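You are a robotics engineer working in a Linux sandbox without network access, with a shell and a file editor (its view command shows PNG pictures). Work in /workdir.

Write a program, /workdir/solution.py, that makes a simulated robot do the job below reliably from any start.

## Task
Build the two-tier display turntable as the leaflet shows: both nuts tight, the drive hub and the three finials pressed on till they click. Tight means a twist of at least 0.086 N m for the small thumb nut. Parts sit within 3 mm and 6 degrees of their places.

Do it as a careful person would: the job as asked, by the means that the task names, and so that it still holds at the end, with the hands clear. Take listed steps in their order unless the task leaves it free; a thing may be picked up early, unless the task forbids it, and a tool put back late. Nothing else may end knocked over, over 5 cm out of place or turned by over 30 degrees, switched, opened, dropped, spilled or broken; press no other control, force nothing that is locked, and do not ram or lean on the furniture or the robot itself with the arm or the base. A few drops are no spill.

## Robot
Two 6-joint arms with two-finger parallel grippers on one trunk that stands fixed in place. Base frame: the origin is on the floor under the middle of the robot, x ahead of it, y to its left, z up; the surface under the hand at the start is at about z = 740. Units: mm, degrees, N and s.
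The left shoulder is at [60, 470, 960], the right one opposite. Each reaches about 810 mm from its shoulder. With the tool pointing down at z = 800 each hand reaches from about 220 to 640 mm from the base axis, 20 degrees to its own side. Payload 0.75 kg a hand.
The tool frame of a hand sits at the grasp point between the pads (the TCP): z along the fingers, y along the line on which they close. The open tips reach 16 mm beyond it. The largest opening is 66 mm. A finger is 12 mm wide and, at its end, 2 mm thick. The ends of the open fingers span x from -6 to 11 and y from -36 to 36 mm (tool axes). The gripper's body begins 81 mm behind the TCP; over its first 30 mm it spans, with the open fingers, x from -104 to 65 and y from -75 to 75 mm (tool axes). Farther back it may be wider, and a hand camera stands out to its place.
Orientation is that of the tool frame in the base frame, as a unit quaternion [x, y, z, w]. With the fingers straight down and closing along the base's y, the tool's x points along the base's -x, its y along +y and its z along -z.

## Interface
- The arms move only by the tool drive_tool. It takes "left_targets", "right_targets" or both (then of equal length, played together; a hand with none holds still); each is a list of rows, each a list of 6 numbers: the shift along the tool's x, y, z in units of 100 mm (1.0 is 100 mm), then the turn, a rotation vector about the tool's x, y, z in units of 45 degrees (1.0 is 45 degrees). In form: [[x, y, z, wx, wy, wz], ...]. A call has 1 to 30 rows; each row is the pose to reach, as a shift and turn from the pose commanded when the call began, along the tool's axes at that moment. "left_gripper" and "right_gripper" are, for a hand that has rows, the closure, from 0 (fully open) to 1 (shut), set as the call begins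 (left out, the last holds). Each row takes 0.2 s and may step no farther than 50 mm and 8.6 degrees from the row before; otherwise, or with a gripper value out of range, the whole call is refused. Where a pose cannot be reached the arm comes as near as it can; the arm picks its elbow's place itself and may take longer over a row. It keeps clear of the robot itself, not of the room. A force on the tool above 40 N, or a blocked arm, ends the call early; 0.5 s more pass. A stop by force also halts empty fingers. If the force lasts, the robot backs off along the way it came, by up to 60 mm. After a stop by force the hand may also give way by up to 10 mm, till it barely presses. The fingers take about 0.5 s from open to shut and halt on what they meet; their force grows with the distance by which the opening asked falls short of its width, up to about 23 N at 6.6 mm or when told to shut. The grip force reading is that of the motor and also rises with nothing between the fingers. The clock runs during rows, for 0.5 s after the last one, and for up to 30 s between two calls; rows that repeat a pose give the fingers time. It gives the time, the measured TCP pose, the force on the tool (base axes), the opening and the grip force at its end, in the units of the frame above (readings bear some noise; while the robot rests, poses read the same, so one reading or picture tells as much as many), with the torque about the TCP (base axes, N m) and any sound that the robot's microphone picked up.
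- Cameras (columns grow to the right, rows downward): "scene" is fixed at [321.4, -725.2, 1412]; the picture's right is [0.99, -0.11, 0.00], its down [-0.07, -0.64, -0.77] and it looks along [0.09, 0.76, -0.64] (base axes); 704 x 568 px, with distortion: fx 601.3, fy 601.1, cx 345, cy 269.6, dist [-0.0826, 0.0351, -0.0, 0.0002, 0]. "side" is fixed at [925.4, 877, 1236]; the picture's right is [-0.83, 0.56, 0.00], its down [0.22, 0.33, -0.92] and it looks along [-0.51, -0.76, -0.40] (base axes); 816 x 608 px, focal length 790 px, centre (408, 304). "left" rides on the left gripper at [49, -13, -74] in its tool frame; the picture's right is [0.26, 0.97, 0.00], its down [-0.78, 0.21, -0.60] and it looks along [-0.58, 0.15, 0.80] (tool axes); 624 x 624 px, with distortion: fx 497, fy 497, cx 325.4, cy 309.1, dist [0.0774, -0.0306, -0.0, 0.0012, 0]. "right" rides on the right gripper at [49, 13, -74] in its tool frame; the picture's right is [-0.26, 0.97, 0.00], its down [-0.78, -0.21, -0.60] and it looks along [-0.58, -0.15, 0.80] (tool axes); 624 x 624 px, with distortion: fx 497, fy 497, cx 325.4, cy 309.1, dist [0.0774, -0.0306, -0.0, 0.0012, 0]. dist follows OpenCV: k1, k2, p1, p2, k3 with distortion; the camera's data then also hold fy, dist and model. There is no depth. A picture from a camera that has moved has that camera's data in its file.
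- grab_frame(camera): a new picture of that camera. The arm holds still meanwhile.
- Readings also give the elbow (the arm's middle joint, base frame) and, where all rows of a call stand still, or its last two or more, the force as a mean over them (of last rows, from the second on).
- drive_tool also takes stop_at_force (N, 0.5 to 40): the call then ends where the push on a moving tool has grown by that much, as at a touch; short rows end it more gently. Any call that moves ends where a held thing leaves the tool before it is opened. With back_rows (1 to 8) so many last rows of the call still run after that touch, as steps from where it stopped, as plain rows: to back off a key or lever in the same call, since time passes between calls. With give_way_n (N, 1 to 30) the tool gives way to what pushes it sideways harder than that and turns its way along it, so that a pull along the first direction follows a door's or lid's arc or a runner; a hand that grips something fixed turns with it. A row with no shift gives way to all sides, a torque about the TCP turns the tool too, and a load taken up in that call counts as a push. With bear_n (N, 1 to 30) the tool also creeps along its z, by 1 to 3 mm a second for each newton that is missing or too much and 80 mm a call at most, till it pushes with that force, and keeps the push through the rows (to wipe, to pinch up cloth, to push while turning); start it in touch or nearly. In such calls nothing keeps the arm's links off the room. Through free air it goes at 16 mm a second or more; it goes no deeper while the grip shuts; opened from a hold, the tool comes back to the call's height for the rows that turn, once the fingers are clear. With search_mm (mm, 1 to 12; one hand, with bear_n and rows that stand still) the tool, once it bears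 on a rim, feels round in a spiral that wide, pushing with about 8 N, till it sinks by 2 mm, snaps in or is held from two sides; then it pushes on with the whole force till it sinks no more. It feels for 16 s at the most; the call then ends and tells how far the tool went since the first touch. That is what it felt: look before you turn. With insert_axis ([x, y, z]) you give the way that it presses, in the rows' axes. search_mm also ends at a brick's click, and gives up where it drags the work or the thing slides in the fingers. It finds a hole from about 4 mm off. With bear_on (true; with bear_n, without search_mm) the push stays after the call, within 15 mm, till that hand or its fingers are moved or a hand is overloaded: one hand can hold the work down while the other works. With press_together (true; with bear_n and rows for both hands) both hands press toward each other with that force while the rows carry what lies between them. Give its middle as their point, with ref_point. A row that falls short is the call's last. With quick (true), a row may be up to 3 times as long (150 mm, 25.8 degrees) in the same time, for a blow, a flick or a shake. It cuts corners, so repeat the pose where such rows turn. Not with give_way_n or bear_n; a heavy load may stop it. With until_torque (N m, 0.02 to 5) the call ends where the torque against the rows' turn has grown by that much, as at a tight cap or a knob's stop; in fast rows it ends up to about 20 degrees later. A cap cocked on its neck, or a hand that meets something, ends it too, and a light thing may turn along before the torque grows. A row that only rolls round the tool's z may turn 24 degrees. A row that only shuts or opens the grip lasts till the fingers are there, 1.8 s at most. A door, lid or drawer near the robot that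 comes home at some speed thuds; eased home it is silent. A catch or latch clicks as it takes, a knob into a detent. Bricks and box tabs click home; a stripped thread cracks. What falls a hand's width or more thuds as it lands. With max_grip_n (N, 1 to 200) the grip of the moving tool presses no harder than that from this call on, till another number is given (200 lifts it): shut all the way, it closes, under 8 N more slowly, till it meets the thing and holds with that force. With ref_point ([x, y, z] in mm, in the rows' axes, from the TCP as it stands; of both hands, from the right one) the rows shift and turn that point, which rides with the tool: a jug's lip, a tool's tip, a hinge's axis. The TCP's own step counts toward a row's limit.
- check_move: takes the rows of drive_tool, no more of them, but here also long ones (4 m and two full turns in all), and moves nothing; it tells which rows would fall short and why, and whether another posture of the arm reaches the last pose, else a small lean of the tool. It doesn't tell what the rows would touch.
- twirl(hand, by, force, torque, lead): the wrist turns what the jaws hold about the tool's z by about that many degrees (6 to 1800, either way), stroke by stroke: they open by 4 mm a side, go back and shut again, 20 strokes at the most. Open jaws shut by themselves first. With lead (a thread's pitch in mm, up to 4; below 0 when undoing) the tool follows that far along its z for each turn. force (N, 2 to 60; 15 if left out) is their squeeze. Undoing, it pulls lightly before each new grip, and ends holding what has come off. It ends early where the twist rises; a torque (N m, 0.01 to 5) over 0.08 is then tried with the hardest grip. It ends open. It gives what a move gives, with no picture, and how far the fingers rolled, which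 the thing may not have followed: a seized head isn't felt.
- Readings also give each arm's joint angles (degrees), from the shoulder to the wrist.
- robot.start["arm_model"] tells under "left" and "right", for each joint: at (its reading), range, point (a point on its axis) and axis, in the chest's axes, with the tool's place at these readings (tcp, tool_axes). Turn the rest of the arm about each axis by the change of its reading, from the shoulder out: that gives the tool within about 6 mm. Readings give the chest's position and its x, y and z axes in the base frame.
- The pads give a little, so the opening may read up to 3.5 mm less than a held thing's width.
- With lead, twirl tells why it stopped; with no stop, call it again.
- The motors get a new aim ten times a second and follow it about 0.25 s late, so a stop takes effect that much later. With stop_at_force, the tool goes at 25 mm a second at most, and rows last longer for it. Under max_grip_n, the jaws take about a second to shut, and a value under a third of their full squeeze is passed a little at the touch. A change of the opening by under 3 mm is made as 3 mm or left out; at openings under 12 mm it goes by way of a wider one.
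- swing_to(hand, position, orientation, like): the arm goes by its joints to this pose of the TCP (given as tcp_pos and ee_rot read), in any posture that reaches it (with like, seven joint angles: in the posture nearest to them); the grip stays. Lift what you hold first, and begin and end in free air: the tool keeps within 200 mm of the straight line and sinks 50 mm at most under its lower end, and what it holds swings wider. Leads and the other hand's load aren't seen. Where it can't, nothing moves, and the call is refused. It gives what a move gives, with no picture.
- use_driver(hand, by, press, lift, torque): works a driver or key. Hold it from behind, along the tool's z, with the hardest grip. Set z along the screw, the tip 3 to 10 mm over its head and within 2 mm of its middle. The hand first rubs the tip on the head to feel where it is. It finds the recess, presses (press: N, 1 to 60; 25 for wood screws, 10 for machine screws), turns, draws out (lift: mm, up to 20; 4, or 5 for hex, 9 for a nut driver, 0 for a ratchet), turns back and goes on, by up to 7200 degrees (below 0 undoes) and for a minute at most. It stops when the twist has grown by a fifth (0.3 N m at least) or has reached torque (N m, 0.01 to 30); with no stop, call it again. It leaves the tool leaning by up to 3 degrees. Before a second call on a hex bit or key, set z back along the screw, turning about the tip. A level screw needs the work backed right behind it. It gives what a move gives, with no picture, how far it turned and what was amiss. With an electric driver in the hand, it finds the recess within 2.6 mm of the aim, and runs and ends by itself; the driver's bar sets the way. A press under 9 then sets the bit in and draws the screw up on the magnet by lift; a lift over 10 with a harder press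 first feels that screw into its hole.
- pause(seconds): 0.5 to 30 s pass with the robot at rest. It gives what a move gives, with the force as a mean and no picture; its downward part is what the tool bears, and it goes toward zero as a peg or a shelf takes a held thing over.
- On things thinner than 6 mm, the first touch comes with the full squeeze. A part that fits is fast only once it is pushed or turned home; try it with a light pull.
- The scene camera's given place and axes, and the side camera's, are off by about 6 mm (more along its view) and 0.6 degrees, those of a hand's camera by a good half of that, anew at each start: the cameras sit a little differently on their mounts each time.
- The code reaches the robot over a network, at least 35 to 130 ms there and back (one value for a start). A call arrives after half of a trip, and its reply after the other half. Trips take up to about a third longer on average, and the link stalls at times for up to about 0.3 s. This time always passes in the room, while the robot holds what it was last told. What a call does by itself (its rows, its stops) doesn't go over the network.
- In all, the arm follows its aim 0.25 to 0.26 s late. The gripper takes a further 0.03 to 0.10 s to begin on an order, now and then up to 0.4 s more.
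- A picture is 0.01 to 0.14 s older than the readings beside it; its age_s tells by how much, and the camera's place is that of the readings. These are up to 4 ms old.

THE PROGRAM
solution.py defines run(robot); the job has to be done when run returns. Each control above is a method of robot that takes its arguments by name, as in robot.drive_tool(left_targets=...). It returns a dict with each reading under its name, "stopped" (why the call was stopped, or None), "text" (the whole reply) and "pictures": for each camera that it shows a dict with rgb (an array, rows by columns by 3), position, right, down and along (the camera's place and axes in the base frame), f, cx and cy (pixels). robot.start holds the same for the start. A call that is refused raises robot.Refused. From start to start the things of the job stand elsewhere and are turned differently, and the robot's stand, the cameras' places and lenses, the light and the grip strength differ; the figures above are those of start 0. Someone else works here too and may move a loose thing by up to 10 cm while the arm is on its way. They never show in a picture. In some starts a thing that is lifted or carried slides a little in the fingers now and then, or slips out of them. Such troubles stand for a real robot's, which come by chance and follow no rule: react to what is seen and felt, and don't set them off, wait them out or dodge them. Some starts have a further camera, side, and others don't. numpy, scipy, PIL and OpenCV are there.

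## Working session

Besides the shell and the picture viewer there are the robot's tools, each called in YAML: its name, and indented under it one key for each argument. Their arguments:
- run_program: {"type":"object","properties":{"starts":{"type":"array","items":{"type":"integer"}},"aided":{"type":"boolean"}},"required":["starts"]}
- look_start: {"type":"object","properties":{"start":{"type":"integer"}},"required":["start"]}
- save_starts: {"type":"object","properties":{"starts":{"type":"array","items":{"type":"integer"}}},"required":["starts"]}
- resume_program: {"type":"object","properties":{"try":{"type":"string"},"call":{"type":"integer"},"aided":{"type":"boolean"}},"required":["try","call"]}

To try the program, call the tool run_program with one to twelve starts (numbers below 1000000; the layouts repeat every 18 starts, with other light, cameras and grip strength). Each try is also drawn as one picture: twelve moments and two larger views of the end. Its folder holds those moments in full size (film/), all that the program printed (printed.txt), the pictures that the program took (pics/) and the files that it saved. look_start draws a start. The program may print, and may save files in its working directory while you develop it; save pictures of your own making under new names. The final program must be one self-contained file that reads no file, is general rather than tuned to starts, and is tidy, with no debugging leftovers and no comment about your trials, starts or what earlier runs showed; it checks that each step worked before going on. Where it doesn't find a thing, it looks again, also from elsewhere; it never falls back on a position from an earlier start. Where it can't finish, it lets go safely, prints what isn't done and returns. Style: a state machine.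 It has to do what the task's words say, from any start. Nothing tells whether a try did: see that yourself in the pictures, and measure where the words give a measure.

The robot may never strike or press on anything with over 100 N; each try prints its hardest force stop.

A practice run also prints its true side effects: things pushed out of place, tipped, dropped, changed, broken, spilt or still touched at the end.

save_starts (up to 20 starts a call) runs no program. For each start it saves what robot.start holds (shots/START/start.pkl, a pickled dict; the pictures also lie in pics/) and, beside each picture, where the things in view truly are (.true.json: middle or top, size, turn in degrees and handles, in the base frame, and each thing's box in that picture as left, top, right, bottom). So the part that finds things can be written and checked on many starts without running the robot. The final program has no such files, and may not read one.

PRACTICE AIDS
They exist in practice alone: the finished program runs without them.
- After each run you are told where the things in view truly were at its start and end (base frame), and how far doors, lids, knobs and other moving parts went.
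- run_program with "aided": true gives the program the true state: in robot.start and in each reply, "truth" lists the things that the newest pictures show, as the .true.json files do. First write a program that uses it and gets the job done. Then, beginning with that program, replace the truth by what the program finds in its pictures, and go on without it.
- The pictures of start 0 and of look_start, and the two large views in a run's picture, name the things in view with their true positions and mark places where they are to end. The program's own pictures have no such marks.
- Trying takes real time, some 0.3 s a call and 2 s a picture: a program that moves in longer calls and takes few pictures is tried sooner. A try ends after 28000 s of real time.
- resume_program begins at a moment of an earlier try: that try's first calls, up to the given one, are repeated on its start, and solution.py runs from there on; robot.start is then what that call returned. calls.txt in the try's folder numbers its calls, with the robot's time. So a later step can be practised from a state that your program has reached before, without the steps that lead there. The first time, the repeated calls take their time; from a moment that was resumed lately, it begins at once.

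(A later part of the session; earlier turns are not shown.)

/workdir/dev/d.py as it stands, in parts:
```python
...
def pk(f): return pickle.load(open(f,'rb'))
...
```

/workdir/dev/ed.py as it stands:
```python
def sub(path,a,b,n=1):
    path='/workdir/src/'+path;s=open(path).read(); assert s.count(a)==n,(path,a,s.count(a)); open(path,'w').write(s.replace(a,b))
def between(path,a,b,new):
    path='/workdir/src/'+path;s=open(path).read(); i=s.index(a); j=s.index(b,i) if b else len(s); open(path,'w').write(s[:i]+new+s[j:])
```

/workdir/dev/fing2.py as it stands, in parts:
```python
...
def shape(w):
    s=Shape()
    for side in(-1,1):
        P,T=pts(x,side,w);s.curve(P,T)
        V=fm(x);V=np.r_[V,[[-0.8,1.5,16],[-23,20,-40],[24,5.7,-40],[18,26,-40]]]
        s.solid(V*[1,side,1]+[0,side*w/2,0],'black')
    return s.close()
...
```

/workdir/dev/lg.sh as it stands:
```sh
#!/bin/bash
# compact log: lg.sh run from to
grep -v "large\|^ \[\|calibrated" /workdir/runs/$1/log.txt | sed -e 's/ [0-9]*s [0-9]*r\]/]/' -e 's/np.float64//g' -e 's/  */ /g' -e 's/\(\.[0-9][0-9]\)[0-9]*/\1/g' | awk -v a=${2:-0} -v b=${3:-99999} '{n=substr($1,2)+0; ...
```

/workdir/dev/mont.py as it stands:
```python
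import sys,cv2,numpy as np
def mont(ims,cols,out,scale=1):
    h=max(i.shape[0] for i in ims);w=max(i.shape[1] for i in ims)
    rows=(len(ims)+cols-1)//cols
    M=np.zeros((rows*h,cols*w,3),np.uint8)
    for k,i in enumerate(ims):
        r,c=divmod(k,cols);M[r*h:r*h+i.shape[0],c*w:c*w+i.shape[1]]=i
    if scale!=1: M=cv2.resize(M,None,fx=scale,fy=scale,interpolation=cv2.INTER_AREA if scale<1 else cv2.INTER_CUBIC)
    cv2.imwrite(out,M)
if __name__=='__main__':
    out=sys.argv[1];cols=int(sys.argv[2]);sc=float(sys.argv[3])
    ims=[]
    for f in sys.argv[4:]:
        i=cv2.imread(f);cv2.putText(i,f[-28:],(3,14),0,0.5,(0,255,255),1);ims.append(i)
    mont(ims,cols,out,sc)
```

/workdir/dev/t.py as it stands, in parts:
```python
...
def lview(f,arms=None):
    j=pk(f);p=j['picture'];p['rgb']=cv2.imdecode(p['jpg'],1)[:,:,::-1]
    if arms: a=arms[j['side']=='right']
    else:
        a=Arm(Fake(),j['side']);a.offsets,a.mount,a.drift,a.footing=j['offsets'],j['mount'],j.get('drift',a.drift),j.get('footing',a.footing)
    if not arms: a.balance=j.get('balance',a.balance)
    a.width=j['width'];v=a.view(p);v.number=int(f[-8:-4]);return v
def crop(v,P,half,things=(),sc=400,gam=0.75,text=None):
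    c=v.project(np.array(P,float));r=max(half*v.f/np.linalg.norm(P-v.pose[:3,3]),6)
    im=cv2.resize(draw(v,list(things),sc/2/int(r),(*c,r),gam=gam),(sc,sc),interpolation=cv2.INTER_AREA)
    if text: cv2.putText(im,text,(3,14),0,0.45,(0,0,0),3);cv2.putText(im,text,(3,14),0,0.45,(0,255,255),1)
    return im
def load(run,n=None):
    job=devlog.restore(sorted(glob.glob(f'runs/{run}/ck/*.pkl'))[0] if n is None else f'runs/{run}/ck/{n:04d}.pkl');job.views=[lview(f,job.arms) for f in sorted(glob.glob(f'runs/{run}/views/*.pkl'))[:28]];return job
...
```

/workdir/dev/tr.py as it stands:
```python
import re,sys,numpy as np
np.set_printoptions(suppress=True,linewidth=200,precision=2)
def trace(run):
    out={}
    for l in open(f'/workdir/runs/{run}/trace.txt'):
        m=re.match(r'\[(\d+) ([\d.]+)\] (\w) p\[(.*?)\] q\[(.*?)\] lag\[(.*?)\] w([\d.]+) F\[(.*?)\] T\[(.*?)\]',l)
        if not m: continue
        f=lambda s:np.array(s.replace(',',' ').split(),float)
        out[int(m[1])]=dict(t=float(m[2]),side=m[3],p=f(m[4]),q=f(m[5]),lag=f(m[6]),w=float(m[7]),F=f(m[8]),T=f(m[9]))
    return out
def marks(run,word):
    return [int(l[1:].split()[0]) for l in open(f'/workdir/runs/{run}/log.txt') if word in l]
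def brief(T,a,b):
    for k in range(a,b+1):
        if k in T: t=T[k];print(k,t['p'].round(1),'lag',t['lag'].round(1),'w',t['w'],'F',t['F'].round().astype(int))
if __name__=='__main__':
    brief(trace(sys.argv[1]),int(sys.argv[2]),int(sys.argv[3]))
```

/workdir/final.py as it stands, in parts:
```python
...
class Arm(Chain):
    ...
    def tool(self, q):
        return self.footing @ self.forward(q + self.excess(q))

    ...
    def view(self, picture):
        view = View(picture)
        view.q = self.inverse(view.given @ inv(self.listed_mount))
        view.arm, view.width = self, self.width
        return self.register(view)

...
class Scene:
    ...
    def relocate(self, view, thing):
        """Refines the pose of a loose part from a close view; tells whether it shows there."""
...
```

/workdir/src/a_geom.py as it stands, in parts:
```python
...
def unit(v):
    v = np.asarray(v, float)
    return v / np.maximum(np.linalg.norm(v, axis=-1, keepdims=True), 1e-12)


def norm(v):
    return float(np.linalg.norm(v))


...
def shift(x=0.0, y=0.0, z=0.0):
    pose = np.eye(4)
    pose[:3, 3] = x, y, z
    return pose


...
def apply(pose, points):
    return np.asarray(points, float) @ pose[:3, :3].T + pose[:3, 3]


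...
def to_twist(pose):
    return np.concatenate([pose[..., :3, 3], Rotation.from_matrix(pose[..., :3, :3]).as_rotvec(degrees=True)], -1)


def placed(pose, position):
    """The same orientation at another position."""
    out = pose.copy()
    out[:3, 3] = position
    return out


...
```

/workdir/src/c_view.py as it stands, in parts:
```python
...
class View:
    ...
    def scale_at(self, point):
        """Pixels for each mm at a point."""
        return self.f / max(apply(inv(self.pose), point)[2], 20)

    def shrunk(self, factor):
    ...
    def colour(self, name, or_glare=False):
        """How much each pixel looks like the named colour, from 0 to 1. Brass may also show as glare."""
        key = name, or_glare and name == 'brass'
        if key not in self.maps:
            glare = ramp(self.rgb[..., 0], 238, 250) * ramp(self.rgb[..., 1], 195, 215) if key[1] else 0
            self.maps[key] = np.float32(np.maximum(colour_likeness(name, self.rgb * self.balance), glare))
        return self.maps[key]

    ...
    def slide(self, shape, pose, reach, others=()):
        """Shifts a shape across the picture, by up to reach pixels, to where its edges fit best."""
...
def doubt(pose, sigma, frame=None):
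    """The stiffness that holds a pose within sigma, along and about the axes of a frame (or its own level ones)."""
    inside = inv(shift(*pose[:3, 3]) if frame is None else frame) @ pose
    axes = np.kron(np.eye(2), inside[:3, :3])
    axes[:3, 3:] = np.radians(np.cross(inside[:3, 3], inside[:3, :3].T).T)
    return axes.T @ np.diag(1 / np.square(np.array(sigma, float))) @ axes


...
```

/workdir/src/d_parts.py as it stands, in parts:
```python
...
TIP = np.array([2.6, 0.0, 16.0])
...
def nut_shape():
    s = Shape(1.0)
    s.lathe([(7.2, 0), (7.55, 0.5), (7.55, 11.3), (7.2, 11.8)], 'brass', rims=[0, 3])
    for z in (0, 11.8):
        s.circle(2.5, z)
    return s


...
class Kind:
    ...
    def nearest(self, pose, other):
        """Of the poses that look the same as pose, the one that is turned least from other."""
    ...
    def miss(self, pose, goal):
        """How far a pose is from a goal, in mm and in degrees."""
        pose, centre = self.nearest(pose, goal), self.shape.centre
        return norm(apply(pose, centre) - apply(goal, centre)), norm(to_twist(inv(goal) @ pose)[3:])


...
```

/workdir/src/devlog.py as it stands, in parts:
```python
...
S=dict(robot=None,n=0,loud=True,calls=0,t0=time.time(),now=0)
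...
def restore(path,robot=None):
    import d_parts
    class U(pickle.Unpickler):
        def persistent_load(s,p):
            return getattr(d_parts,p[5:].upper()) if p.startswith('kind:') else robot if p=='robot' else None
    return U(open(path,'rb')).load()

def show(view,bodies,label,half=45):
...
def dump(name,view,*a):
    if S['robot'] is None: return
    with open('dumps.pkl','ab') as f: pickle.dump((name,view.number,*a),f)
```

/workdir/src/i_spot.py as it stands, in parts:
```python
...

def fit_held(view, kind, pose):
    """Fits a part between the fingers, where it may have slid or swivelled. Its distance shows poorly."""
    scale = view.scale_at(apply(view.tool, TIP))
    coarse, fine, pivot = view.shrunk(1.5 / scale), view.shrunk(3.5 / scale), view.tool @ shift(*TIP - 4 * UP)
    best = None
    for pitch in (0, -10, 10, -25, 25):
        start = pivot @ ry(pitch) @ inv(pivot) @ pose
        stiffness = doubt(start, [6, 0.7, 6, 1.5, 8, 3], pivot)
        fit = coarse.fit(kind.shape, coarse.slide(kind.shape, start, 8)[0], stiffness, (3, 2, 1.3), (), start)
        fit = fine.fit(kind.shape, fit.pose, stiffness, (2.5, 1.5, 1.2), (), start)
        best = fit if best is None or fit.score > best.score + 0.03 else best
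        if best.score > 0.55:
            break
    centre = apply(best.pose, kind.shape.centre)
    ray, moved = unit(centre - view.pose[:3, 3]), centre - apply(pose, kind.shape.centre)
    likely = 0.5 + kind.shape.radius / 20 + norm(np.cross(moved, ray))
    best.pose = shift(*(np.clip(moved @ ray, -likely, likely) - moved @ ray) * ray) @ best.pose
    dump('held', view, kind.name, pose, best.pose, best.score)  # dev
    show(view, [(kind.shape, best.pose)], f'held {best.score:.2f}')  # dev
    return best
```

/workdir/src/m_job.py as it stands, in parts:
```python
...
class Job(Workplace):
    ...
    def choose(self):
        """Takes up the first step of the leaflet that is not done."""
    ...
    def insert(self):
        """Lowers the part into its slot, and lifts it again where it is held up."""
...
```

View /tmp/m.png

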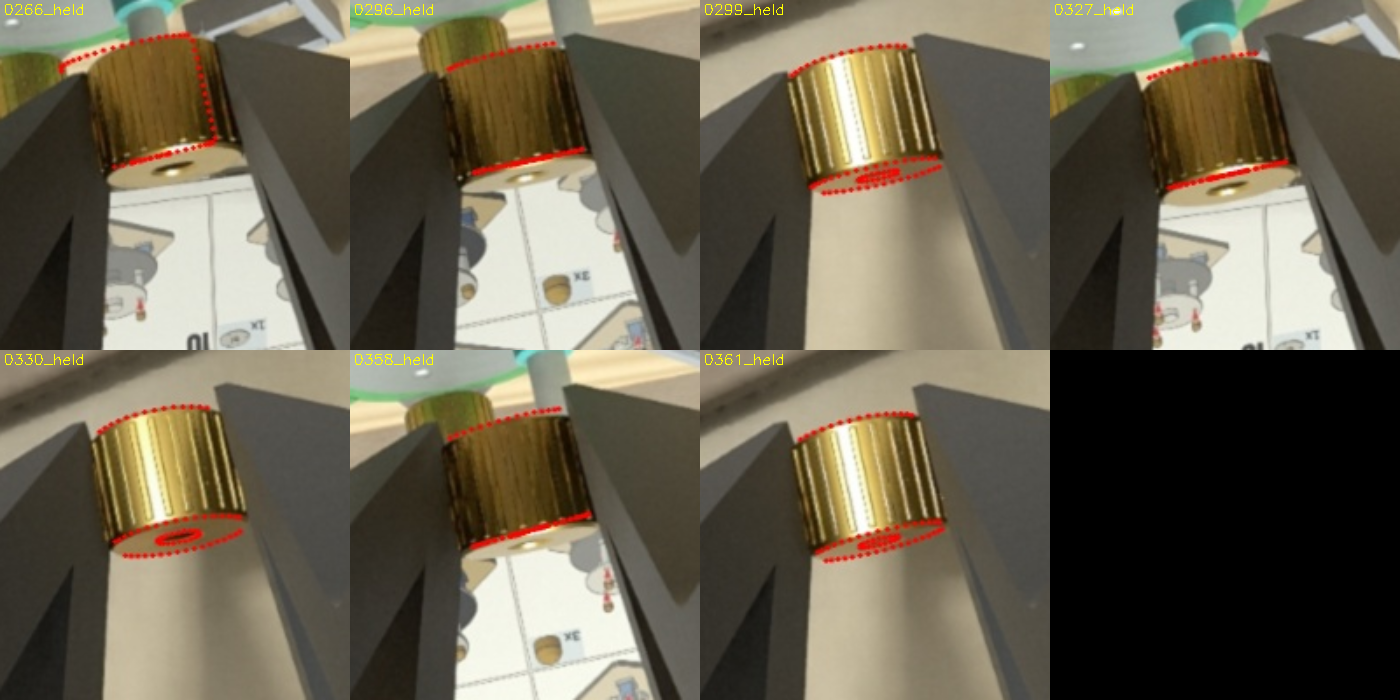

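```bash
cd /workdir && export OMP_NUM_THREADS=1 && cat > /tmp/mk.py <<'E'
import sys;sys.path.insert(0,'/workdir/bak/src_034')
import m_job
sys.path.insert(0,'/workdir/dev')
from t import *
import tr,os
print(m_job.__file__)
devlog.S['loud']=False
out=[]
for run in sys.argv[2:]:
    T=tr.trace(run);cks=[int(f[:4]) for f in sorted(os.listdir(f'runs/{run}/ck'))]+[99999]
    R,G,H=(tr.marks(run,w) for w in (' relocate ',' gripped ',' held '))
    for a,b in zip(cks,cks[1:]):
        hs=[h for h in H if a<h<=b]
        if not hs: continue
        job=devlog.restore(f'runs/{run}/ck/{a:04d}.pkl');job.choose();m=job.move
        if m is None: print('none',run,a);continue
        for n in [r for r in R if a<r<=b]: job.scene.relocate(lview(f'runs/{run}/views/{n:04d}.pkl'),m.thing)
        g=[x for x in G if a<x<=b][0];held=inv(m.arm.tool(T[g]['q']))@m.thing.pose
        if norm(held[:3,3]-inv(m.grasp.pose)[:3,3])>15 and m.thing.kind is not NUT: print('odd',run,a);continue
        out.append((run,hs,m.thing.kind.name,held))
pickle.dump(out,open(sys.argv[1],'wb'));print(len(out))
E
(python /tmp/mk.py /tmp/h1.pkl 034_start0 034_start5 034_start10 &  python /tmp/mk.py /tmp/h2.pkl 034_start9 034_start13 034_start17; wait); python -c "
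import pickle
pickle.dump(pickle.load(open('/tmp/h1.pkl','rb'))+pickle.load(open('/tmp/h2.pkl','rb')),open('/workdir/dev/held.pkl','wb'))"
cat > dev/h3.py <<'E'
import sys;sys.path.insert(0,'/workdir/dev')
from t import *
import collections
devlog.S['loud']=False
def test(f,show=False):
    st=collections.defaultdict(list)
    for run,hs,name,held in pk('/workdir/dev/held.pkl'):
        kind=globals()[name.upper()];rows=[]
        for n in hs[:4]:
            v=lview(f'runs/{run}/views/{n:04d}.pkl');fit=f(v,kind,v.tool@held)
            h=inv(v.tool)@kind.nearest(fit.pose,v.tool@held);c=kind.shape.centre
            rows.append(np.r_[apply(h,c)-apply(held,c),to_twist(h@inv(held))[3:],fit.score])
        rows=np.array(rows);st[name].append(rows)
        if np.abs(rows[:,3:6]).max()>5 or np.ptp(rows[:,:3],axis=0).max()>1.5: print(' ',run[4:],hs[:4],name,'dx',rows[:,0].round(1),'dz',rows[:,2].round(1),'pitch',rows[:,4].round(),rows[:,6].round(2))
    for k,r in st.items():
        a=np.concatenate(r);d=np.concatenate([x-x.mean(0) for x in r])
        print(f'{k:8s}',len(a),'mean',a.mean(0).round(1)[:6],a[:,6].mean().round(2),'sd',a.std(0).round(1)[:6],'rep',d.std(0).round(2)[[0,1,2,4]])
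if __name__=='__main__': test(fit_held)
E
time python dev/h3.py
```

```text
/workdir/bak/src_034/m_job.py
54
/workdir/bak/src_034/m_job.py
60
  start0 [266, 269, 271, 274] nut dx [ 1.  -0.1 -0.1 -0.2] dz [2.1 0.6 0.4 0.7] pitch [16. -1. -1. -1.] [0.49 0.6  0.66 0.57]
  start0 [296, 299, 301, 304] nut dx [-0.1  1.   1.   1. ] dz [ 1.1 -1.1 -1.1 -1.1] pitch [-1.  1.  2.  2.] [0.46 0.66 0.62 0.61]
  start0 [327, 330, 332, 335] nut dx [1.1 1.1 1.1 0.8] dz [ 2.  -1.1 -1.  -0.4] pitch [15.  1.  1. -0.] [0.49 0.76 0.74 0.68]
  start0 [358, 361, 363, 368] nut dx [0.2 1.2 1.2 1.1] dz [ 3.2 -0.9 -1.1 -0.8] pitch [10.  1.  2.  1.] [0.5  0.61 0.58 0.63]
  start5 [1076, 1080, 1101, 1103] tier dx [0.  0.  0.3 0.4] dz [-0.1 -0.1 -0.5 -0.6] pitch [-1. -1.  7.  7.] [0.62 0.63 0.74 0.65]
  start9 [617, 620] roller dx [-0. -2.] dz [-2.1  1.5] pitch [-1. -1.] [0.53 0.48]
  start9 [1045, 1048] finial dx [ 0. -1.] dz [0.  1.4] pitch [1. 6.] [0.58 0.61]
  start13 [1237, 1240, 1242, 1245] finial dx [-0.9 -0.7 -1.  -1. ] dz [ 0.2 -0.1 -0.1 -0. ] pitch [ -0.  -0. -20. -20.] [0.55 0.56 0.73 0.71]
  start13 [1315, 1317, 1320] finial dx [-0.9 -0.6 -0.7] dz [ 0.1 -0.2 -0.1] pitch [-19.  -2.  -2.] [0.69 0.63 0.65]
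motor    18 mean [ 0.  -0.4 -0.4  0.3  0.1  0. ] 0.69 sd [0.9 0.6 0.6 0.4 0.5 1.1] rep [0.01 0.   0.01 0.01]
nut      48 mean [ 0.8 -0.1 -0.9 -0.   1.3 -0. ] 0.71 sd [0.5 0.6 1.2 0.5 3.5 0.4] rep [0.25 0.2  0.72 2.98]
hub      12 mean [-0.2  0.1 -0.3  0.1  0.4 -0. ] 0.64 sd [0.4 0.3 0.3 0.3 0.4 0.3] rep [0.02 0.02 0.06 0.12]
bracket  34 mean [-0.4  0.  -0.2  0.1  0.   0.2] 0.72 sd [0.6 0.7 0.3 0.2 0.2 0.2] rep [0.04 0.03 0.04 0.03]
roller   42 mean [-0.2  0.  -0.6  0.  -0.3  0.1] 0.68 sd [0.7 0.5 0.7 0.1 1.2 0.4] rep [0.26 0.07 0.41 0.52]
platter  8 mean [-0.3 -0.3 -0.5 -0.   0.2  0.1] 0.67 sd [0.4 0.8 0.3 0.1 0.2 0.3] rep [0.05 0.06 0.1  0.04]
pillar   30 mean [-0.5 -0.2  0.2  0.1  0.3 -0.1] 0.63 sd [0.6 0.6 1.  0.4 1.6 0.3] rep [0.17 0.05 0.15 0.39]
tier     18 mean [-0.2  0.  -0.2  0.1  0.7  0.4] 0.67 sd [0.7 0.5 0.2 0.5 2.4 0.6] rep [0.07 0.02 0.11 1.91]
finial   51 mean [-0.1 -0.1 -0.2 -0.  -1.3 -0. ] 0.7 sd [0.5 0.5 0.6 0.4 4.9 0.2] rep [0.13 0.03 0.16 3.5 ]
real	0m23.241s
user	0m25.348s
sys	0m1.351s
```

```bash
cd /workdir && python - <<'E'
import sys;sys.path.insert(0,'dev')
from mont import *
ims=[]
for f in ('13/dbg/1237','13/dbg/1240','13/dbg/1242','13/dbg/1315','13/dbg/1317','9/dbg/1048','9/dbg/0617','9/dbg/0620'):
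    i=cv2.imread(f'runs/034_start{f}_held.jpg')
    i=cv2.resize(i[150:370,220:440],(350,350));cv2.putText(i,f,(3,14),0,0.5,(0,255,255),1);ims.append(i)
mont(ims,4,'/tmp/m.png')
E
grep -h " held " runs/02[3-9]*/log.txt runs/03[0-3]*/log.txt | sed 's/[][]/ /g' | awk '{d=sqrt($6*$6+$8*$8); if(d>2.8||$10>5||$10<-5)print}' | head -20; grep -l "slid" runs/*/log.txt runs/*/calls.txt 2>/dev/null | head
```

```text
 140 217s 206r  held 0.82  -3.44  0.13  0.14  0.3   2.17 -0.03 
 650 923s 1089r  held 0.51  -1.77  0.47  2.86  0.38 -1.12  0.69 
 661 885s 14r  REPLY drive_tool stopped in row 5 (left hand): the held thing left the tool; the commanded pose is now the measured one  'stopped in row 5 (left hand): the held thing left the tool; the commanded pose is now the measured one' 
 806 1031s 201r  held 0.72  -2.05 -0.23  2.29 -0.36 -0.41 -0.   
 945 1157s 415r  held 0.69  -1.66 -0.55  2.41 -0.84  0.84  0.   
 1227 1414s 863r  held 0.71  -0.18 -0.05 15.33 -0.34  0.27 -0.   
 722 1042s 1302r  held 0.59   2.07 -0.63 -3.11  0.12 -0.21  0.43 
 259 473s 671r  held 0.37  -0.99 -0.41 -0.17 -0.13  7.28 -0.09 
```

View /tmp/m.png

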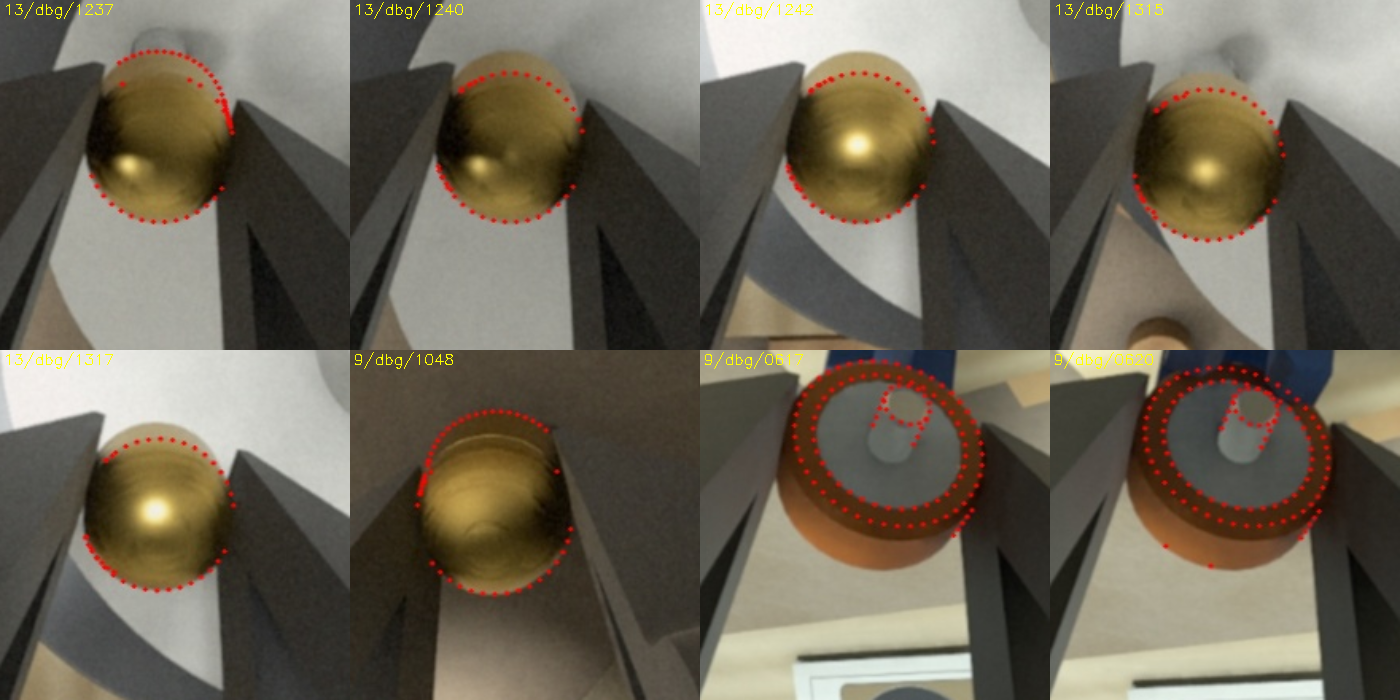

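```bash
cd /workdir && export OMP_NUM_THREADS=1 && cat > /tmp/a.py <<'E'
import sys;sys.path.insert(0,'/workdir/dev')
from h3 import *
def make(plain,sig,off=np.eye(4)):
  def f(view, kind, pose):
    pose=view.tool@off@inv(view.tool)@pose
    scale = view.scale_at(apply(view.tool, TIP))
    coarse, fine, pivot = view.shrunk(1.5 / scale), view.shrunk(3.5 / scale), view.tool @ shift(*TIP - 4 * UP)
    shape=kind.shape
    if plain and kind.colour=='brass':
        shape=copy(shape);shape.colours=['']*len(shape.colours)
    fits=[]
    for pitch,reach in ((0,0),(0,8), (-10,8), (10,8), (-25,8), (25,8)):
        start = pivot @ ry(pitch) @ inv(pivot) @ pose
        stiffness = doubt(start, sig, pivot)
        guess = coarse.fit(kind.shape, coarse.slide(kind.shape, start, 8)[0], stiffness, (3, 2, 1.3), (), start).pose if reach else start
        fit = fine.fit(shape, guess, stiffness, (3.5,2.5, 1.5, 1.2)[bool(reach):], (), start)
        fit.rank=fit.score-np.dot(kind.miss(fit.pose,pose),(0.015,0.01))
        fits.append(fit)
        if fit.rank > 0.55:
            break
    best=max(fits,key=lambda f:f.rank)
    centre = apply(best.pose, kind.shape.centre)
    ray, moved = unit(centre - view.pose[:3, 3]), centre - apply(pose, kind.shape.centre)
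    likely = 0.5 + kind.shape.radius / 20 + norm(np.cross(moved, ray))
    best.pose = shift(*(np.clip(moved @ ray, -likely, likely) - moved @ ray) * ray) @ best.pose
    return best
  return f
k=int(sys.argv[1])
test([make(False,[6, 0.7, 6, 1.5, 3, 3]),make(True,[6, 0.7, 6, 1.5, 3, 3])][k])
E
(python /tmp/a.py 0 > /tmp/o0 & python /tmp/a.py 1 >/tmp/o1; wait); cat /tmp/o0; grep -E "nut|fin" /tmp/o1
```

```text
  start0 [266, 269, 271, 274] nut dx [ 0.9 -0.2 -0.  -0.2] dz [2.3 0.6 0.4 0.7] pitch [15. -1. -0. -1.] [0.49 0.6  0.66 0.57]
  start0 [296, 299, 301, 304] nut dx [-0.1  1.   1.   1. ] dz [ 1.  -1.1 -1.1 -1.1] pitch [-0.  1.  2.  2.] [0.47 0.65 0.62 0.61]
  start5 [1076, 1080, 1101, 1103] tier dx [0.  0.  0.3 0.4] dz [-0.1 -0.1 -0.5 -0.6] pitch [-1. -1.  7.  7.] [0.62 0.63 0.74 0.65]
  start9 [617, 620] roller dx [-0.  -1.8] dz [-2.   1.4] pitch [-1.  0.] [0.53 0.46]
  start13 [747, 752] roller dx [ 0.6 -0.3] dz [-1.4  0.1] pitch [-0.  2.] [0.65 0.67]
motor    18 mean [ 0.  -0.4 -0.4  0.3  0.2  0. ] 0.69 sd [0.9 0.6 0.6 0.4 0.5 1.1] rep [0.01 0.01 0.01 0.02]
nut      48 mean [ 0.8 -0.  -1.  -0.   0.8 -0.1] 0.71 sd [0.5 0.6 1.  0.4 2.3 0.3] rep [0.2  0.18 0.34 2.04]
hub      12 mean [-0.2  0.1 -0.3  0.   0.3 -0. ] 0.64 sd [0.4 0.3 0.3 0.3 0.3 0.3] rep [0.02 0.02 0.05 0.06]
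bracket  34 mean [-0.4  0.  -0.2  0.1  0.1  0.2] 0.71 sd [0.6 0.7 0.3 0.2 0.3 0.2] rep [0.04 0.03 0.05 0.24]
roller   42 mean [-0.1  0.  -0.7  0.  -0.1  0.1] 0.68 sd [0.7 0.6 0.7 0.1 0.9 0.4] rep [0.24 0.09 0.42 0.31]
platter  8 mean [-0.3 -0.2 -0.4  0.   0.2  0.2] 0.66 sd [0.4 0.7 0.4 0.2 0.2 0.3] rep [0.02 0.09 0.09 0.06]
pillar   30 mean [-0.5 -0.2 -0.   0.  -0.2 -0. ] 0.63 sd [0.5 0.7 0.7 0.3 0.9 0.3] rep [0.04 0.07 0.07 0.14]
tier     18 mean [-0.2  0.  -0.2  0.1  0.7  0.4] 0.67 sd [0.7 0.5 0.2 0.5 2.4 0.6] rep [0.07 0.02 0.11 1.91]
finial   51 mean [-0.  -0.1 -0.3 -0.  -0.2 -0. ] 0.69 sd [0.5 0.5 0.5 0.4 0.8 0.2] rep [0.06 0.02 0.09 0.18]
  start0 [358, 361, 363, 368] nut dx [ 0.8 -0.2  1.2  0.1] dz [-1.   1.6 -1.   0.9] pitch [-2. -0.  1.  1.] [0.63 0.62 0.74 0.63]
nut      48 mean [ 0.8 -0.1 -1.  -0.   0.7 -0. ] 0.8 sd [0.5 0.6 0.9 0.5 1.2 0.3] rep [0.22 0.18 0.34 0.57]
finial   51 mean [-0.1 -0.1 -0.2  0.  -0.2  0. ] 0.83 sd [0.5 0.5 0.5 0.3 0.7 0.2] rep [0.06 0.02 0.1  0.15]
```

```bash
cd /workdir && export OMP_NUM_THREADS=1 && cat > /tmp/e.py <<'E'
import sys;sys.path.insert(0,'/workdir/dev')
from ed import *
between('i_spot.py','def fit_held',None,'''def fit_held(view, kind, pose):
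    """Fits a part between the fingers, where it may have slid or swivelled. Its distance shows poorly."""
    scale, shape, fits = view.scale_at(apply(view.tool, TIP)), copy(kind.shape), []
    coarse, fine, pivot = view.shrunk(1.5 / scale), view.shrunk(3.5 / scale), view.tool @ shift(*TIP - 4 * UP)
    shape.colours = [colour.replace('brass', '') for colour in shape.colours]
    for pitch in (0, 0, -10, 10, -25, 25):
        guess = start = pivot @ ry(pitch) @ inv(pivot) @ pose
        stiffness = doubt(start, [6, 0.7, 6, 1.5, 3, 3], pivot)
        if fits:
            guess = coarse.slide(kind.shape, start, 8)[0]
            guess = coarse.fit(kind.shape, guess, stiffness, (3, 2, 1.3), (), start).pose
        fits.append(fine.fit(shape, guess, stiffness, (3.5, 2.5, 1.5, 1.2)[bool(fits):], (), start))
        fits[-1].rank -= np.dot(kind.miss(fits[-1].pose, pose), (0.015, 0.01))
        if len(fits) > 1 and max(fit.rank for fit in fits) > 0.55:
            break
    best = max(fits, key=lambda fit: fit.rank)
    centre = apply(best.pose, shape.centre)
    ray, moved = unit(centre - view.pose[:3, 3]), centre - apply(pose, shape.centre)
    likely = 0.5 + shape.radius / 20 + norm(np.cross(moved, ray))
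    best.pose = shift(*(np.clip(moved @ ray, -likely, likely) - moved @ ray) * ray) @ best.pose
    dump('held', view, kind.name, pose, best.pose, best.score)  # dev
    show(view, [(kind.shape, best.pose)], f'held {best.score:.2f}')  # dev
    return best
''')
sub('d_parts.py','[(7.2, 0), (7.55, 0.5), (7.55, 11.3), (7.2, 11.8)]','[(7.33, 0), (7.55, 0.4), (7.55, 11.4), (7.33, 11.8)]')
E
python /tmp/e.py; cat > /tmp/a.py <<'E'
import sys;sys.path.insert(0,'/workdir/dev')
from h3 import *
off=[np.eye(4),shift(3,0,3)][int(sys.argv[1])]
test(lambda v,k,p:fit_held(v,k,v.tool@off@inv(v.tool)@p))
E
(python /tmp/a.py 0 > /tmp/o0 & python /tmp/a.py 1 >/tmp/o1; wait); grep -E "nut|fin" /tmp/o0; tail -9 /tmp/o1; grep -c start /tmp/o1;  dev/lg.sh 034_start5 1062 1140
```

```text
  start0 [266, 269, 271, 274] nut dx [ 0.9 -0.3 -0.2 -0.4] dz [2.2 0.9 0.6 1. ] pitch [15. -0. -0. -0.] [0.7  0.65 0.7  0.63]
  start0 [296, 299, 301, 304] nut dx [-0.1  1.   0.9  1. ] dz [ 1.  -1.1 -1.  -1.1] pitch [-0.  1.  2.  2.] [0.7  0.74 0.74 0.71]
nut      48 mean [ 0.7 -0.1 -0.9 -0.1  1.1 -0. ] 0.8 sd [0.5 0.6 0.9 0.5 2.4 0.3] rep [0.22 0.18 0.35 2.03]
finial   51 mean [-0.  -0.1 -0.3  0.  -0.2  0. ] 0.84 sd [0.5 0.5 0.5 0.3 0.8 0.1] rep [0.05 0.02 0.08 0.16]
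motor    18 mean [ 0.  -0.4 -0.4  0.3  0.1  0. ] 0.69 sd [0.9 0.6 0.6 0.4 0.5 1.1] rep [0.01 0.   0.01 0.01]
nut      48 mean [ 0.7 -0.1 -0.8 -0.2  1.3 -0. ] 0.8 sd [0.6 0.7 1.6 0.6 2.8 0.5] rep [0.27 0.22 1.06 2.34]
hub      12 mean [-0.2  0.1 -0.3  0.   0.3 -0. ] 0.64 sd [0.4 0.4 0.3 0.2 0.3 0.3] rep [0.02 0.01 0.06 0.07]
bracket  34 mean [-0.4  0.  -0.2  0.1  0.   0.2] 0.72 sd [0.6 0.7 0.3 0.2 0.2 0.2] rep [0.04 0.03 0.04 0.03]
roller   42 mean [-0.2  0.  -0.6  0.  -0.1  0.1] 0.68 sd [0.7 0.5 0.8 0.1 1.  0.4] rep [0.26 0.07 0.46 0.3 ]
platter  8 mean [-0.3 -0.2 -0.4 -0.   0.2  0.1] 0.67 sd [0.4 0.8 0.3 0.1 0.2 0.3] rep [0.04 0.06 0.08 0.04]
pillar   30 mean [-0.5 -0.2 -0.1  0.   0.1 -0. ] 0.62 sd [0.5 0.7 0.9 0.4 1.3 0.3] rep [0.08 0.14 0.13 0.19]
tier     18 mean [-0.2  0.  -0.2  0.1  0.7  0.4] 0.67 sd [0.7 0.5 0.2 0.5 2.4 0.6] rep [0.07 0.02 0.11 1.91]
finial   51 mean [-0.1 -0.1 -0.1  0.1 -0.3  0. ] 0.84 sd [0.5 0.5 0.8 0.3 0.8 0.1] rep [0.14 0.07 0.42 0.3 ]
6
[1062] anchor platter 0.77 539 [-0.22 0.33 0.24 0.14 -0.07 -0.02]
[1064] relocate tier 0.58 174 [ 0.43 -0.58 0.9 0.94 0.23 0.69]
 step 32.0 [32.05 0.83]; step 17.2 [17.47 0.68];
[1067] yaw 0.7 15 4.5 7.2 0.77
[1067] yaw 0.66 16 0.0 6.5 0.66
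[1067] relocate tier 0.53 149 [ 0.13 -0.06 -0.49 -0.22 0.11 -0. ]
 creep 0.0 [9.94 0.62]; creep 0 [2.18 1.14]; creep 0 [0.39 0.78];
[1070] grip at [0.39 0.78]
[1071] gripped 30.8 32
[1076] held 0.62 [ 0.18 0.5 -0.17 -0.69 -0.7 0.89]
[1076] yaw 0.0 1 58.5 -0.2 0.0
[1076] anchor platter 0.0 0 [ 0. -0. 0. 0. 0. -0.]
 step 25.0 [25.32 0.68]; step 19.0 [18.32 0.55];
[1080] held 0.63 [-0.01 0.02 0. 0.01 -0. 0.04]
[1080] yaw 0.0 1 58.5 -0.2 0.0
[1080] anchor platter 0.0 0 [ 0. -0. 0. 0. 0. -0.]
 step 16.0 [15.23 0.86]; again [14.46 0.82]; again [18.15 0.77]; again [18.35 0.81]; again [17.57 0.43]; creep 0.0 [14.64 0.61]; creep 0 [12.74 0.47]; creep 0 [11.87 0.85]; creep 2.5 [9.04 0.61]; creep 0.0 [8.95 0.67]; creep 2.5 [8.47 1.64]; creep 5.0 [8.58 1.08]; creep 7.5 [8.75 0.11];
[1095] inserted [7.95 0.11]
[1095] BLOCKED 8.0
 creep 0.0 [3.29 0.81]; creep 0 [-1.43 0.19];
[1101] held 0.74 [-1.63 0.23 0.38 1.7 8.09 0.82]
[1101] yaw 0.0 1 58.5 -0.2 0.0
[1101] anchor platter 0.0 0 [ 0. -0. 0. 0. 0. -0.]
[1103] held 0.65 [ 0.03 -0. -0.06 0.07 0.02 0.04]
[1103] yaw 0.0 1 58.5 -0.2 0.0
[1103] anchor platter 0.0 0 [ 0. -0. 0. 0. 0. -0.]
 step 25.0 [27.37 0.93]; step 19.0 [17.64 0.39];
[1106] held 0.65 [-0.01 0. -0.01 0. 0.02 0. ]
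[1106] yaw 0.0 1 58.5 -0.2 0.0
[1106] anchor platter 0.0 0 [ 0. -0. 0. 0. 0. -0.]
 step 16.0 [14.81 0.86]; again [14.8 1.03]; again [15.12 0.67]; creep 0.0 [13.63 0.71]; creep 0 [13.39 0.97]; creep 2.5 [10.97 0.04]; creep 0.0 [10.37 0.87]; creep 2.5 [9.46 1.34]; creep 5.0 [9.25 1.51]; creep 7.5 [9.08 1.54];
[1118] inserted [8.28 1.54]
[1118] BLOCKED 8.3
 creep 0.0 [3.81 0.59]; creep 0 [-0.58 0.11];
[1124] held 0.44 [-2.85 0.88 1.53 0.37 8.88 0.75]
[1124] yaw 0.0 1 58.5 -0.2 0.0
[1124] anchor platter 0.0 0 [ 0. -0. 0. 0. 0. -0.]
[1126] held 0.43 [-0.1 0.01 0.12 -0.05 -0.04 0.09]
[1126] yaw 0.0 1 58.5 -0.2 0.0
[1126] anchor platter 0.0 0 [ 0. -0. 0. 0. 0. -0.]
 step 25.0 [25.12 0.63]; step 19.0 [19.34 0.38];
[1129] held 0.43 [ 0. 0.01 -0.02 0.04 0.02 -0.01]
[1129] yaw 0.0 1 58.5 -0.2 0.0
[1129] anchor platter 0.0 0 [ 0. -0. 0. 0. 0. -0.]
 step 16.0 [15.77 0.51]; creep 0.0 [13.35 0.95]; creep 0 [12.69 1.57]; creep 2.5 [12.37 0.59]; creep 5.0 [9.91 1.23]; creep 2.5 [8.89 0.69]; creep 5.0 [8.65 1.34]; creep 7.5 [8.57 1.54];
[1137] inserted [7.77 1.69]
```

```bash
cd /workdir && ls runs/034_start5/dbg | awk '$0>"1040" && $0<"1160"' | tr '\n' ' '; dev/lg.sh 034_start5 1040 1062 | grep -v creep; dev/lg.sh 034_start5 1138 1150;  python dev/mont.py /tmp/m.png 3 0.75 runs/034_start5/dbg/{1062_anchor,1080_held,1096_blocked,1119_blocked}.jpg $(ls runs/034_start5/dbg/11[45]*gauge.jpg | head -2)
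```

```text
1047_held.jpg 1050_held.jpg 1062_anchor.jpg 1064_relocate.jpg 1067_relocate.jpg 1076_anchor.jpg 1076_held.jpg 1080_anchor.jpg 1080_held.jpg 1096_blocked.jpg 1101_anchor.jpg 1101_held.jpg 1103_anchor.jpg 1103_held.jpg 1106_anchor.jpg 1106_held.jpg 1119_blocked.jpg 1124_anchor.jpg 1124_held.jpg 1126_anchor.jpg 1126_held.jpg 1129_anchor.jpg 1129_held.jpg 1144_anchor.jpg 1144_gauge.jpg 1146_anchor.jpg 1146_gauge.jpg 1148_anchor.jpg 1148_gauge.jpg 1150_anchor.jpg 1152_anchor.jpg 1154_anchor.jpg 1156_anchor.jpg 1156_gauge.jpg 1158_anchor.jpg 1158_gauge.jpg [1041] grip at [0.46 0.79]
[1042] gripped 30.8 32
[1047] held 0.76 [-0.03 -0.31 -0.15 -0.12 -0. -0.02]
 step 11 [12.21 1.02]; step 5 [5.58 0.62];
[1050] held 0.76 [-0.01 -0.02 0.02 -0.01 0.01 0.02]
[1054] inserted [0.12 0.62]
[1059] plan tier [366. 6. 776.] left to [492. 189. 871.] True costs 0.1 0.0 tilt 0
[1062] anchor platter 0.77 539 [-0.22 0.33 0.24 0.14 -0.07 -0.02]
[1144] anchor platter 0.76 257 [-0.21 -1.48 0.27 -0.01 0.06 -0.17]
[1144] gauge tier 0.23 304 [0.36 0.45 7.29] [ 1.75 2.09 -0.87]
[1146] yaw 0.39 83 0.0 11.8 0.39
[1146] anchor platter 0.86 200 [ 0.28 0.11 0.19 0.02 -0.09 -0.23]
[1146] gauge tier 0.4 298 [ 0.02 -0.52 5.8 ] [ 6.61 3.28 -0.37]
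[1148] anchor platter 0.74 284 [-0.69 -0.23 0.28 0.01 -0.05 0.26]
[1148] gauge tier 0.57 305 [0.64 0.64 5.67] [ 7.25 4.11 -0.18]
[1148] NOT SEATED
[1148] LOSE tier [490. 188. 888.]
[1150] anchor base 0.34 1085 [ 0.08 0.66 -0.6 0.15 0.15 0.12]
[1150] yaw 0.18 561 0.0 -38.0 0.18
[1150] anchor platter 0.26 912 [ 0.06 0.39 0.01 0.03 -0.02 0.08]
```

View /tmp/m.png

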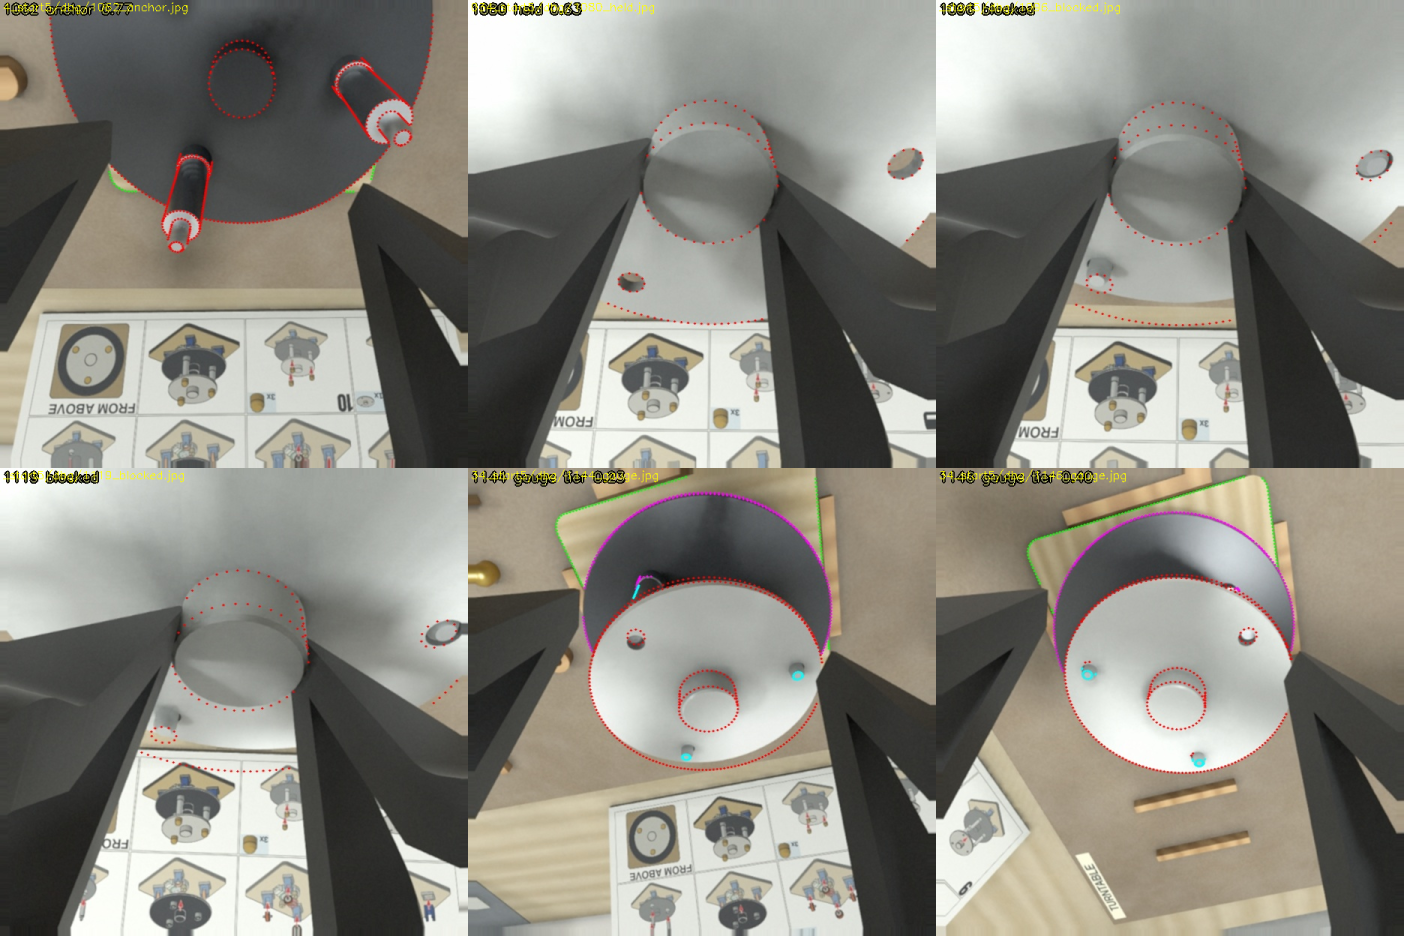

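```bash
cd /workdir && export OMP_NUM_THREADS=1 && dev/lg.sh 034_start5 860 1030 | grep -E "gauge|plan|anchor plat" | cut -c1-100; cat > /tmp/a.py <<'E'
import sys;sys.path.insert(0,'/workdir/dev')
from t import *
job=devlog.restore('runs/034_start5/ck/1059.pkl');ims=[]
P=job.scene.placed(PILLAR)
for n in (1144,1146,1148):
    v=lview(f'runs/034_start5/views/{n}.pkl')
    for p in P: ims.append(crop(v,apply(p.pose,[0,0,77]),13,sc=230,text=str(n)+str(p.centre.round())))
mont(ims,6,'/tmp/m.png')
E
python /tmp/a.py
```

```text
[864] anchor platter 0.9 99 [-0.01 -0.04 0.09 0.01 -0.02 0.01]
[868] anchor platter 0.89 92 [-0.05 0.09 0.31 0.02 -0.03 0.01]
[890] anchor platter 0.93 92 [-0.29 -0.33 0.12 -0. 0.03 0.12]
[890] gauge pillar 0.68 141 [ 0.04 -0. 0.37] [-0.16 -0.13 -0. ]
[890] plan pillar [419. 375. 755.] left to [447. 163. 807.] True costs 5.1 7.3 tilt 40
[916] plan pillar [506. -11. 786.] left to [492. 241. 807.] True costs 2.1 1.6 tilt 25
[935] anchor platter 0.78 210 [ 0.23 0.18 0.74 -0.03 0.02 0.27]
[938] anchor platter 0.81 202 [-0.11 0.04 0.98 -0.05 0.03 -0.01]
[953] anchor platter 0.82 178 [-0.79 0.05 0.67 -0.06 0.07 0.14]
[953] gauge pillar 0.6 141 [0.13 0.15 0.04] [-0. -0.25 0. ]
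[953] plan pillar [418. 372. 754.] left to [525. 501. 756.] False costs 0.0 22.0 tilt 1
[981] plan pillar [525. 539. 754.] left to [446. 163. 807.] True costs 6.3 6.1 tilt 45
[989] plan pillar [532. 538. 752.] left to [446. 163. 807.] True costs 5.8 6.1 tilt 44
[1014] anchor platter 0.79 227 [ 0.24 0.2 0.64 -0.02 -0. -0.18]
[1017] anchor platter 0.79 252 [-0.21 0.1 0.85 -0.01 -0.01 0.06]
[1028] anchor platter 0.77 462 [ 0.3 -0.61 0.58 0.01 -0.07 -0.07]
[1028] gauge pillar 0.22 140 [-0.24 0.19 -0.17] [-0.17 0.4 0. ]
[1030] anchor platter 0.74 534 [-0.21 -0.21 0.17 -0.02 -0.05 0.09]
[1030] gauge pillar 0.47 162 [-0.05 0.59 1.55] [ 0.63 -0.09 0. ]
```

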